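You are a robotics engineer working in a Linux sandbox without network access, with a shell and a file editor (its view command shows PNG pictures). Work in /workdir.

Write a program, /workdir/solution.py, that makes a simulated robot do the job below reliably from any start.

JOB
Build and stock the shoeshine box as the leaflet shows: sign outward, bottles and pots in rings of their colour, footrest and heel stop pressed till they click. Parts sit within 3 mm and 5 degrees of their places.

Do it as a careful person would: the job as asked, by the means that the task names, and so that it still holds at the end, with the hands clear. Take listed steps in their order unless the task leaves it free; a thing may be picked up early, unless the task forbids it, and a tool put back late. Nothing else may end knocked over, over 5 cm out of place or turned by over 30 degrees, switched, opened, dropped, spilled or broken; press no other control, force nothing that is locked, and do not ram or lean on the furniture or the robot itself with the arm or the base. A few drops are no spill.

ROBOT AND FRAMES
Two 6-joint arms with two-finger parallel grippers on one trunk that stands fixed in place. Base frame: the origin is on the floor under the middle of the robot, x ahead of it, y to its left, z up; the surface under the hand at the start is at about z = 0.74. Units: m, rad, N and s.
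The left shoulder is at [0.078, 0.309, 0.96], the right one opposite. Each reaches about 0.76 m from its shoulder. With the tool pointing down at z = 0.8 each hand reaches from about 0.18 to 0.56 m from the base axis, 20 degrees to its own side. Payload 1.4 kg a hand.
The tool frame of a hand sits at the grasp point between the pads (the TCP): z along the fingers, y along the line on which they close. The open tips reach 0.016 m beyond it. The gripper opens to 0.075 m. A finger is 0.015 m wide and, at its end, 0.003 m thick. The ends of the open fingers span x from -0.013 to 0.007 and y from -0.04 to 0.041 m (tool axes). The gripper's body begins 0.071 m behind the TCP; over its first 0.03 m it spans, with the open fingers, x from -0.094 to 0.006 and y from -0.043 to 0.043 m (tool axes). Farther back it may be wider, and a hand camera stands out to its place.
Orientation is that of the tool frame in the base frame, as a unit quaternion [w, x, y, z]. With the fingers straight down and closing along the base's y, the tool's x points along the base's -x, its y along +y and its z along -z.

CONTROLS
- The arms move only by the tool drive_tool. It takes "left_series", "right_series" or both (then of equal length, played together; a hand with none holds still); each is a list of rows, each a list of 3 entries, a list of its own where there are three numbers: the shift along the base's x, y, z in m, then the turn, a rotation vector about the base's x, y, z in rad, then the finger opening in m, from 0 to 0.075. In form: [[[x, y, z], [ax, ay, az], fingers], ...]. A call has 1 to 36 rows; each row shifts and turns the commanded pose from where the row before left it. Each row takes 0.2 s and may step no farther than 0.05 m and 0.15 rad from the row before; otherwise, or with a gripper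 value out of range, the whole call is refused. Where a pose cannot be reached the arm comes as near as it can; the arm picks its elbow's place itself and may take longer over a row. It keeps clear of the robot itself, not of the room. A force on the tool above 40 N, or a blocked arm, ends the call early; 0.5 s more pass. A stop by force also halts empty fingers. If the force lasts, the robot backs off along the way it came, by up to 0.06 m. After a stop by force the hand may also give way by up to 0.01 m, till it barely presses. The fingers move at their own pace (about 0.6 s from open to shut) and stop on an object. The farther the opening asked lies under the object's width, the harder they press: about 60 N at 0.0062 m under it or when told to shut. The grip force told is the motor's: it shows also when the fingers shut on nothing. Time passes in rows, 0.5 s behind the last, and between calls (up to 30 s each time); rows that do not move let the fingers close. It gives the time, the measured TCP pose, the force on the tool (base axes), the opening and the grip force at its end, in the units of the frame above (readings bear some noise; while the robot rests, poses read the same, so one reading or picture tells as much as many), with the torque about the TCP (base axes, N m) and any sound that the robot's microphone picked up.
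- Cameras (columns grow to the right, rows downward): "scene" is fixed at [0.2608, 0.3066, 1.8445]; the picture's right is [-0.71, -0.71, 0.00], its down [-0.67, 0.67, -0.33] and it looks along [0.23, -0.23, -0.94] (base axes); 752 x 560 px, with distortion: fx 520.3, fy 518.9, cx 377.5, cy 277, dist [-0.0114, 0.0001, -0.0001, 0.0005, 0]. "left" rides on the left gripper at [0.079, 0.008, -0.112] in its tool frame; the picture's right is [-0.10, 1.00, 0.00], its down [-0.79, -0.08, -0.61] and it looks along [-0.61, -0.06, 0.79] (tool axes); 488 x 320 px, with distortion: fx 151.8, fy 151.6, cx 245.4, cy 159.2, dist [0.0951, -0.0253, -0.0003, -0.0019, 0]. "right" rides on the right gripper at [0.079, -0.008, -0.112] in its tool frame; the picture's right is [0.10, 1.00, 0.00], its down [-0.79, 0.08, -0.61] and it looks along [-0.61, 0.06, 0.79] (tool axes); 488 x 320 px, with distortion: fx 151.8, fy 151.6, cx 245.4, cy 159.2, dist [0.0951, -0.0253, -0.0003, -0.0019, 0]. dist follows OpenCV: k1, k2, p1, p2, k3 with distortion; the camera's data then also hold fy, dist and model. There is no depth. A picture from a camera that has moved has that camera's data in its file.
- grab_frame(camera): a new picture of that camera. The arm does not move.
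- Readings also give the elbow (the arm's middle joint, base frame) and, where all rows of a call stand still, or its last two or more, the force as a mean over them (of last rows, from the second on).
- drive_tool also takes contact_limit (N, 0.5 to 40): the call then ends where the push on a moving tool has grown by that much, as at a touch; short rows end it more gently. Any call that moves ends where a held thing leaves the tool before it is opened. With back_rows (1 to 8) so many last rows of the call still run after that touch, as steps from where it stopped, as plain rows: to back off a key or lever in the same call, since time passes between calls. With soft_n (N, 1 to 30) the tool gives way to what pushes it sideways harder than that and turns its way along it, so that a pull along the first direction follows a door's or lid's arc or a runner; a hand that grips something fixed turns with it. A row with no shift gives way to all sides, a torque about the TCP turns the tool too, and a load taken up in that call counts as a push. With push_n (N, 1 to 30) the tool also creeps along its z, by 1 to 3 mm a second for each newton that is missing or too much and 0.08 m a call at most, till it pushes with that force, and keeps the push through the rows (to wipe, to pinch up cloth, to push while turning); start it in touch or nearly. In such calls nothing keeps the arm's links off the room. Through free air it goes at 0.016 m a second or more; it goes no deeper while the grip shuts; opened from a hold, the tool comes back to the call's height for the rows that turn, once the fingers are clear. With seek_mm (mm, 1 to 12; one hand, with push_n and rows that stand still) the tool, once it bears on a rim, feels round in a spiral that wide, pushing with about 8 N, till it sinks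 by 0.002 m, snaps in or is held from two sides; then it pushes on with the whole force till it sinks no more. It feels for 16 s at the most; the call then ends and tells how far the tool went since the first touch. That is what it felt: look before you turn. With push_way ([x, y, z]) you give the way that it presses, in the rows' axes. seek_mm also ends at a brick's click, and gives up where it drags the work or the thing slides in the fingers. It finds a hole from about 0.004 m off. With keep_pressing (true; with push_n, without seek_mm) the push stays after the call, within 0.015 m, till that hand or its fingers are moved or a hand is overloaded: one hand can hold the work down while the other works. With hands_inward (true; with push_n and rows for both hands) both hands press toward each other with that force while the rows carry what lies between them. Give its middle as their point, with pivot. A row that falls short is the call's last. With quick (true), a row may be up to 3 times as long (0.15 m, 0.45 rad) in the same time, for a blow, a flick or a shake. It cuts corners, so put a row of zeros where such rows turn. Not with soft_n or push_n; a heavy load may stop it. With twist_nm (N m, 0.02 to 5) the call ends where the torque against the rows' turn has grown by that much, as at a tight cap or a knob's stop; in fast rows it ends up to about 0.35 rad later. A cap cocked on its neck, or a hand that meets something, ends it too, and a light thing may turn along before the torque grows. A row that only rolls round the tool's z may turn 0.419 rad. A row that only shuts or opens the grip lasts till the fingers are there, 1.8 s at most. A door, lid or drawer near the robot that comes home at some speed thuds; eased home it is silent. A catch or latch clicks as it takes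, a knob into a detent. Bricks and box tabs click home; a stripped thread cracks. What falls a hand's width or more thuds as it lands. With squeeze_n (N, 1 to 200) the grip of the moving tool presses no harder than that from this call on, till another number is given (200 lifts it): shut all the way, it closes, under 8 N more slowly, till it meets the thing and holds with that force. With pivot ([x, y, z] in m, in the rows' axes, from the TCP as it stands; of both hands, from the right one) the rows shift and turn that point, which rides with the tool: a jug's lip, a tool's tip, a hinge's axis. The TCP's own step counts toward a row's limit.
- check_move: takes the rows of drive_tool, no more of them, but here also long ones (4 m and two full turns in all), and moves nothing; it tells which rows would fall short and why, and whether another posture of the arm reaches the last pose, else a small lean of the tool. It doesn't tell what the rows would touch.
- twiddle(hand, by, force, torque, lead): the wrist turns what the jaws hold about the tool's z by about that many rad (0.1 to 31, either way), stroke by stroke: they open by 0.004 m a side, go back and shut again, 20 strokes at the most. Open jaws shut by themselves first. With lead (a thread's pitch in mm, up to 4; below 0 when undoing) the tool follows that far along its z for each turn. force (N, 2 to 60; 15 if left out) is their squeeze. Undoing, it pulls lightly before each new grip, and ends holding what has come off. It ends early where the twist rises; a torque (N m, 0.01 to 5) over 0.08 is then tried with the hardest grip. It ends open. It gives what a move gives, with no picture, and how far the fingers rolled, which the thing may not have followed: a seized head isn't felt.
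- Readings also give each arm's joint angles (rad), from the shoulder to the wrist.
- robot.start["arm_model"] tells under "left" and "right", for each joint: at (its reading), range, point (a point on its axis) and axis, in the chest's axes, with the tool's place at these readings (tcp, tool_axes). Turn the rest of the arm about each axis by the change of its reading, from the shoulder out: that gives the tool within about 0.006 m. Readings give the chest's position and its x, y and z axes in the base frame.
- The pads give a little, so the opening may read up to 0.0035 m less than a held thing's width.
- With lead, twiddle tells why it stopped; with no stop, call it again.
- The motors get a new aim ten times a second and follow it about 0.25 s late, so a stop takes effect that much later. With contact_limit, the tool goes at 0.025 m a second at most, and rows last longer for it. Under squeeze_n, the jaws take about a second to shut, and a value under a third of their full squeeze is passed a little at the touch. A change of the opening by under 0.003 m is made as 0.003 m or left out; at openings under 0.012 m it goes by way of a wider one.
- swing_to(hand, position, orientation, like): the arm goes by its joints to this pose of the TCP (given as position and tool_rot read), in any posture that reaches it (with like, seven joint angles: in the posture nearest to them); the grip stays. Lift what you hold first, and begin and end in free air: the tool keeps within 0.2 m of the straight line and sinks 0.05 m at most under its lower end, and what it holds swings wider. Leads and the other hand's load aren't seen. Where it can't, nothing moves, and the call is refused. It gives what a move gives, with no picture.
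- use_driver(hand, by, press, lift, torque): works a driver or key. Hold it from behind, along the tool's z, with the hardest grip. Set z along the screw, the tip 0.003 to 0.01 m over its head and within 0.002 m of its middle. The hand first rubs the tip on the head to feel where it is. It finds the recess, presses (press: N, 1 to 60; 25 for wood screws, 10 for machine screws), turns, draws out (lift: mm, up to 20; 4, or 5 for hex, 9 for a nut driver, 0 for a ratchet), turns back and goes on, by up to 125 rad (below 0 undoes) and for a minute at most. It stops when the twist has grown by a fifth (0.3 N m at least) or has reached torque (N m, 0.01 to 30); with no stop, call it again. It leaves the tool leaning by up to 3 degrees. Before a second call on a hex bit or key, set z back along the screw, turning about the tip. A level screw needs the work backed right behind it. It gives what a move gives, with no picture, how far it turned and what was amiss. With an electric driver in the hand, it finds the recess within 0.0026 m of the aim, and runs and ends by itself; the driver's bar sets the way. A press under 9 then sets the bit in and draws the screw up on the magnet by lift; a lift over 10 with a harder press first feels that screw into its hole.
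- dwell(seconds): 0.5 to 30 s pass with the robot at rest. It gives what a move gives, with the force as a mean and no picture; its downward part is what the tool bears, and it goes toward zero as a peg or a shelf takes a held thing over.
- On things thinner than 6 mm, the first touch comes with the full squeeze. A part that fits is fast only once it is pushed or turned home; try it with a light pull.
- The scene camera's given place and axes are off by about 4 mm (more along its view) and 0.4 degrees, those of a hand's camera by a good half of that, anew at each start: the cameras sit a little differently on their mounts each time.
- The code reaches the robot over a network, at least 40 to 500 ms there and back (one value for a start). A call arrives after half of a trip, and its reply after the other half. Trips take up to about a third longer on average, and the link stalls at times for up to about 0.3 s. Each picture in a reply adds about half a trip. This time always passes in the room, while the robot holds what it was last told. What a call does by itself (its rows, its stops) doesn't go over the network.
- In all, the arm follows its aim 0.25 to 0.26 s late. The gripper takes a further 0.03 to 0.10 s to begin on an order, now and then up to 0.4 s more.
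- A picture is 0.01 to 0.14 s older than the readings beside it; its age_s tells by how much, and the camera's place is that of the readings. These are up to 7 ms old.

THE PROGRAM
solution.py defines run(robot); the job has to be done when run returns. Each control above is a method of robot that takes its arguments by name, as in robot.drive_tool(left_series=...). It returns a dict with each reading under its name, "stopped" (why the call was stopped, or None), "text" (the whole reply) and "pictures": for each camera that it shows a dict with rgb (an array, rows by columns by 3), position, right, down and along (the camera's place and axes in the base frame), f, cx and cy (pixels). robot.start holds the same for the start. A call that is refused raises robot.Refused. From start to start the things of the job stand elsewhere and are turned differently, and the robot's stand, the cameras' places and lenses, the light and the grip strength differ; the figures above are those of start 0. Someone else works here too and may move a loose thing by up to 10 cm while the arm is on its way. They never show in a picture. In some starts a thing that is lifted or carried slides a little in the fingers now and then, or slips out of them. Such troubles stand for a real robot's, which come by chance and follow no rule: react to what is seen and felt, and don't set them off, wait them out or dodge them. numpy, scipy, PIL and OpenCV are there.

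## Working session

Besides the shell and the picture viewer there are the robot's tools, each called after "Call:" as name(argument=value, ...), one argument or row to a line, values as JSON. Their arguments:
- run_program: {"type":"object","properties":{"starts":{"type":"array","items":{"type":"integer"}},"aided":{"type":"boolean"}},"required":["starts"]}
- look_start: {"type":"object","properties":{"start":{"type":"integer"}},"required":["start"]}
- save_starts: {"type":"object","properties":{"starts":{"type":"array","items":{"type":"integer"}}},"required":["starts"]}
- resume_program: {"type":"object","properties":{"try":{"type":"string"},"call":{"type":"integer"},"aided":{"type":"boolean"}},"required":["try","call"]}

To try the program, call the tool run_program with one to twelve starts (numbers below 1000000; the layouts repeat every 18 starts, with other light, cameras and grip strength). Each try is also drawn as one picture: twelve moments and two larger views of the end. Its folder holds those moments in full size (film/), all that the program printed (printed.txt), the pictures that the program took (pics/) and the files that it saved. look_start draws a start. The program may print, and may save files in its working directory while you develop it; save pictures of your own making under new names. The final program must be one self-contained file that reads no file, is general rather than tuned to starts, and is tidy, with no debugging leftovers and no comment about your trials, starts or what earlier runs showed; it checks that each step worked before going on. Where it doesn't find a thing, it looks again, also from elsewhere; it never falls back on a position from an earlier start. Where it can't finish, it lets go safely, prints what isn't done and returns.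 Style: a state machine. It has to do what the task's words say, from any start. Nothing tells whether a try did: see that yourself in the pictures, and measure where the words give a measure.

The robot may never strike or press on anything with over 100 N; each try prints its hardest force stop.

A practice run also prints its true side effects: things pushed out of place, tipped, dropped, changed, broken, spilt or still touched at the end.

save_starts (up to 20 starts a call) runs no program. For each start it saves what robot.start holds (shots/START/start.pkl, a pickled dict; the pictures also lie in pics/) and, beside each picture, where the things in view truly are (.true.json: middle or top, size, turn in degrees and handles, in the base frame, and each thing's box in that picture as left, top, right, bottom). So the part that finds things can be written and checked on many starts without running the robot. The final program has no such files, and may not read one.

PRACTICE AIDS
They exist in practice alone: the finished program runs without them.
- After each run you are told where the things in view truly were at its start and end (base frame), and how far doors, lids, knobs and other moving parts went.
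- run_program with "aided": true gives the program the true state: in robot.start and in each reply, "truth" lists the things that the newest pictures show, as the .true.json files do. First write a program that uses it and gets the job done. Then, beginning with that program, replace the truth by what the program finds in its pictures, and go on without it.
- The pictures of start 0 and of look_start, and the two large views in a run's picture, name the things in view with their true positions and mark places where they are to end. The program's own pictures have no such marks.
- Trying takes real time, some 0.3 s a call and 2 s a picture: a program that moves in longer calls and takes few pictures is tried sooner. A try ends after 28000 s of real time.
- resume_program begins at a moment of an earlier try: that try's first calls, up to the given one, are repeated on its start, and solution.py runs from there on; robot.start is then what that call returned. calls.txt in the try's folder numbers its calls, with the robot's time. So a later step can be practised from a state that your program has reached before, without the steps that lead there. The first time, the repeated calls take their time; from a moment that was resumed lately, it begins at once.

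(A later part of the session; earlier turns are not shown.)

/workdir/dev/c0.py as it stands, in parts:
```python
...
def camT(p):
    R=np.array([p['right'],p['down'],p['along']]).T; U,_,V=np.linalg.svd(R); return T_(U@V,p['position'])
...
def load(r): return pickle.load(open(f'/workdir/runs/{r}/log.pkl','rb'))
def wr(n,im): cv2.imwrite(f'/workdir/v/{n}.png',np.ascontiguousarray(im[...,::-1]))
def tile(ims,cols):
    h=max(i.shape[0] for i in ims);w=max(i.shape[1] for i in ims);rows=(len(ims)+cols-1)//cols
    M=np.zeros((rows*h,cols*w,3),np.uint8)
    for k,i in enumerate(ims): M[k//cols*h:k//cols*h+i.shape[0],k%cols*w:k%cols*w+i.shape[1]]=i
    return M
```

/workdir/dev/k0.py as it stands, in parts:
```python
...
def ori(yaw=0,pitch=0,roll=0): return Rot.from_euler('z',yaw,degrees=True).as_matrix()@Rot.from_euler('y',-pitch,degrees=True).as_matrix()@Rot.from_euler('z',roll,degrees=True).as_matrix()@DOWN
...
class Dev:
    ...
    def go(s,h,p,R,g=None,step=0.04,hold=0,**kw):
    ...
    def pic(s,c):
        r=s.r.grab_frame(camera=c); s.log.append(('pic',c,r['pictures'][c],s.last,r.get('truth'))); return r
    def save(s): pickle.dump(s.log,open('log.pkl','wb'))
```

```bash
cd /workdir; cat >> dev/c0.py <<'E'
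def ray(p,Tc,u):
    K=np.array([[p['f'],0,p['cx']],[0,p['fy'],p['cy']],[0,0,1]])
    x=cv2.undistortPointsIter(np.array(u,float).reshape(-1,1,2),K,np.array(p['dist']),None,None,(3,50,1e-9)).reshape(-1,2)
    return np.c_[x,np.ones(len(x))]@Tc[:3,:3].T
def back(p,Tc,u,z):
    d=ray(p,Tc,u); return Tc[:3,3]+d*((z-Tc[2,3])/d[:,2:])
E
cd dev; python3 -c "
from c0 import *
np.set_printoptions(precision=3,suppress=True)
p=pickle.load(open('../shots/0/start.pkl','rb'))['pictures']['scene']
print(back(p,camT(p),[[469,225],[461,181],[440,358],[410,200],[433,25],[198,328],[354,218],[15,372],[330,545],[575,128]],0.745))
"; cd ..
cat > dev/e4.py <<'E'
def run(robot):
    d=Dev(robot)
    def v(h,p,R,g=None): d.go(h,p,R,g,hold=3); d.pic(h)
    # gripper seen by the other hand
    d.go('right',[0.36,-0.13,1.02],ori(75,50))
    for roll,g in((0,0.075),(-90,0.075),(-45,0.075),(-140,0.075),(45,0.075),(-90,0.02)):
        d.go('left',[0.38,0.09,0.96],ori(roll,0),g,hold=3); d.pic('right'); d.pic('left')
    d.go('left',[0.42,0.36,0.93],ori(0,20),0.075)
    v('left',[0.52,0.385,0.83],ori(0,30))
    v('left',[0.53,0.42,0.83],ori(-80,40))
    v('left',[0.48,0.22,0.90],ori(-40,10))
    v('left',[0.49,0.225,0.82],ori(-10,10))
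    v('left',[0.42,0.235,0.82],ori(10,0))
    v('left',[0.40,0.385,0.80],ori(0,0))
    d.go('left',[0.5,0.3,0.93],ori(0,30))
    v('left',[0.69,0.22,0.88],ori(-10,65))
    v('left',[0.75,0.28,1.0],ori(0,80))
    v('left',[0.75,0.2,1.04],ori(-10,85))
    d.go('left',[0.25,0.55,1.0],ori(50,0))
    v('right',[0.36,0.06,0.93],ori(50,0))
    v('right',[0.34,0.07,0.85],ori(0,0))
    v('right',[0.39,0.07,0.82],ori(10,25))
    d.go('right',[0.39,0.05,0.95],ori(30,10))
    d.go('right',[0.48,-0.16,0.93],ori(30,10))
    v('right',[0.50,-0.15,0.81],ori(30,10))
    v('right',[0.50,-0.11,0.80],ori(90,20))
    d.go('right',[0.52,-0.2,0.9],ori(30,10))
    v('right',[0.59,-0.27,0.85],ori(0,25))
    v('right',[0.64,-0.12,0.86],ori(30,45))
    v('right',[0.38,-0.2,0.9],ori(30,0))
    v('right',[0.30,-0.2,0.87],ori(90,30))
    d.go('right',[0.25,-0.33,1.05],ori(0)); d.pic('scene')
    d.save()
E
cat dev/k0.py dev/e4.py > solution.py
```

```text
[[ 0.469 -0.203  0.745]
 [ 0.559 -0.277  0.745]
 [ 0.307  0.073  0.745]
 [ 0.611 -0.154  0.745]
 [ 0.932 -0.58   0.745]
 [ 0.722  0.394  0.745]
 [ 0.671 -0.028  0.745]
 [ 0.923  0.729  0.745]
 [ 0.212  0.484  0.745]
 [ 0.458 -0.589  0.745]]
```

Call:
run_program(
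  starts=[0],
  aided=true,
)

```text
start 0: the program ran to its end; ended at 101 s after 63 calls; force stops 1, the hardest at 227 N; side effects: none; picture: runs/005_start0/film.png
truly, at the start (base frame, m): box frame middle [0.447, 0.077, 0.811], turned -91.0 degrees; sign panel middle [0.505, 0.385, 0.765], turned -90.0 degrees; long panel middle [0.585, 0.385, 0.765], turned -90.0 degrees; end panel middle [0.545, 0.46, 0.765], turned -90.0 degrees; end panel middle [0.545, 0.31, 0.765], turned -90.0 degrees; brown dye bottle middle [0.271, -0.144, 0.787], turned 157.0 degrees; black dye bottle middle [0.331, -0.167, 0.787], turned -107.0 degrees; white dye bottle middle [0.302, -0.08, 0.787], turned -134.0 degrees; round dauber middle [0.652, -0.294, 0.788], turned -134.0 degrees; round dauber middle [0.704, -0.097, 0.788], turned -81.0 degrees; black cream pot middle [0.392, -0.232, 0.777], turned -29.0 degrees; red cream pot middle [0.473, -0.27, 0.777], turned 34.0 degrees; brown cream pot middle [0.537, -0.399, 0.777], turned 5.0 degrees; well deck middle [0.355, 0.385, 0.76], turned -90.0 degrees; buffing brush middle [0.293, -0.266, 0.755], turned -131.0 degrees; pillar middle [0.594, -0.008, 0.775], turned -72.0 degrees
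truly, at the end (base frame, m): box frame middle [0.426, 0.175, 0.813], turned -98.0 degrees; sign panel middle [0.505, 0.423, 0.765], turned -90.0 degrees; long panel middle [0.585, 0.385, 0.765], turned -90.0 degrees; end panel middle [0.545, 0.46, 0.765], turned -90.0 degrees; end panel middle [0.545, 0.31, 0.765], turned -90.0 degrees; brown dye bottle middle [0.271, -0.144, 0.787], turned 157.0 degrees; black dye bottle middle [0.331, -0.167, 0.787], turned -107.0 degrees; white dye bottle middle [0.302, -0.08, 0.787], turned -134.0 degrees; round dauber middle [0.652, -0.294, 0.788], turned -134.0 degrees; round dauber middle [0.704, -0.097, 0.788], turned -81.0 degrees; black cream pot middle [0.392, -0.232, 0.777], turned -29.0 degrees; red cream pot middle [0.473, -0.27, 0.777], turned 34.0 degrees; brown cream pot middle [0.537, -0.399, 0.777], turned 5.0 degrees; well deck middle [0.354, 0.453, 0.76], turned -89.0 degrees; buffing brush middle [0.293, -0.266, 0.755], turned -131.0 degrees; pillar middle [0.594, -0.008, 0.775], turned -72.0 degrees
STOP left [0.42, 0.235, 0.82] stopped in row 6 (left hand): the force on the tool passed its limit at 227 N (the readings are from after the stop); the commanded pose is now the measured one
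```

```bash
cd /workdir/dev; python3 -c "
from c0 import *
L=load('005_start0'); P=[e for e in L if e[0]=='pic' and e[1]!='scene']
up=lambda e:cv2.resize(e[2]['rgb'][::-1,::-1],None,fx=2,fy=2,interpolation=cv2.INTER_CUBIC)
wr('a',tile([up(e) for e in P[0:12:2]],2))
wr('b',tile([up(e) for e in P[12:18]],2))
wr('c',tile([up(e) for e in P[18:24]],2))
wr('d',tile([up(e) for e in P[24:30]],2))
"
```

```text
(no output)
```

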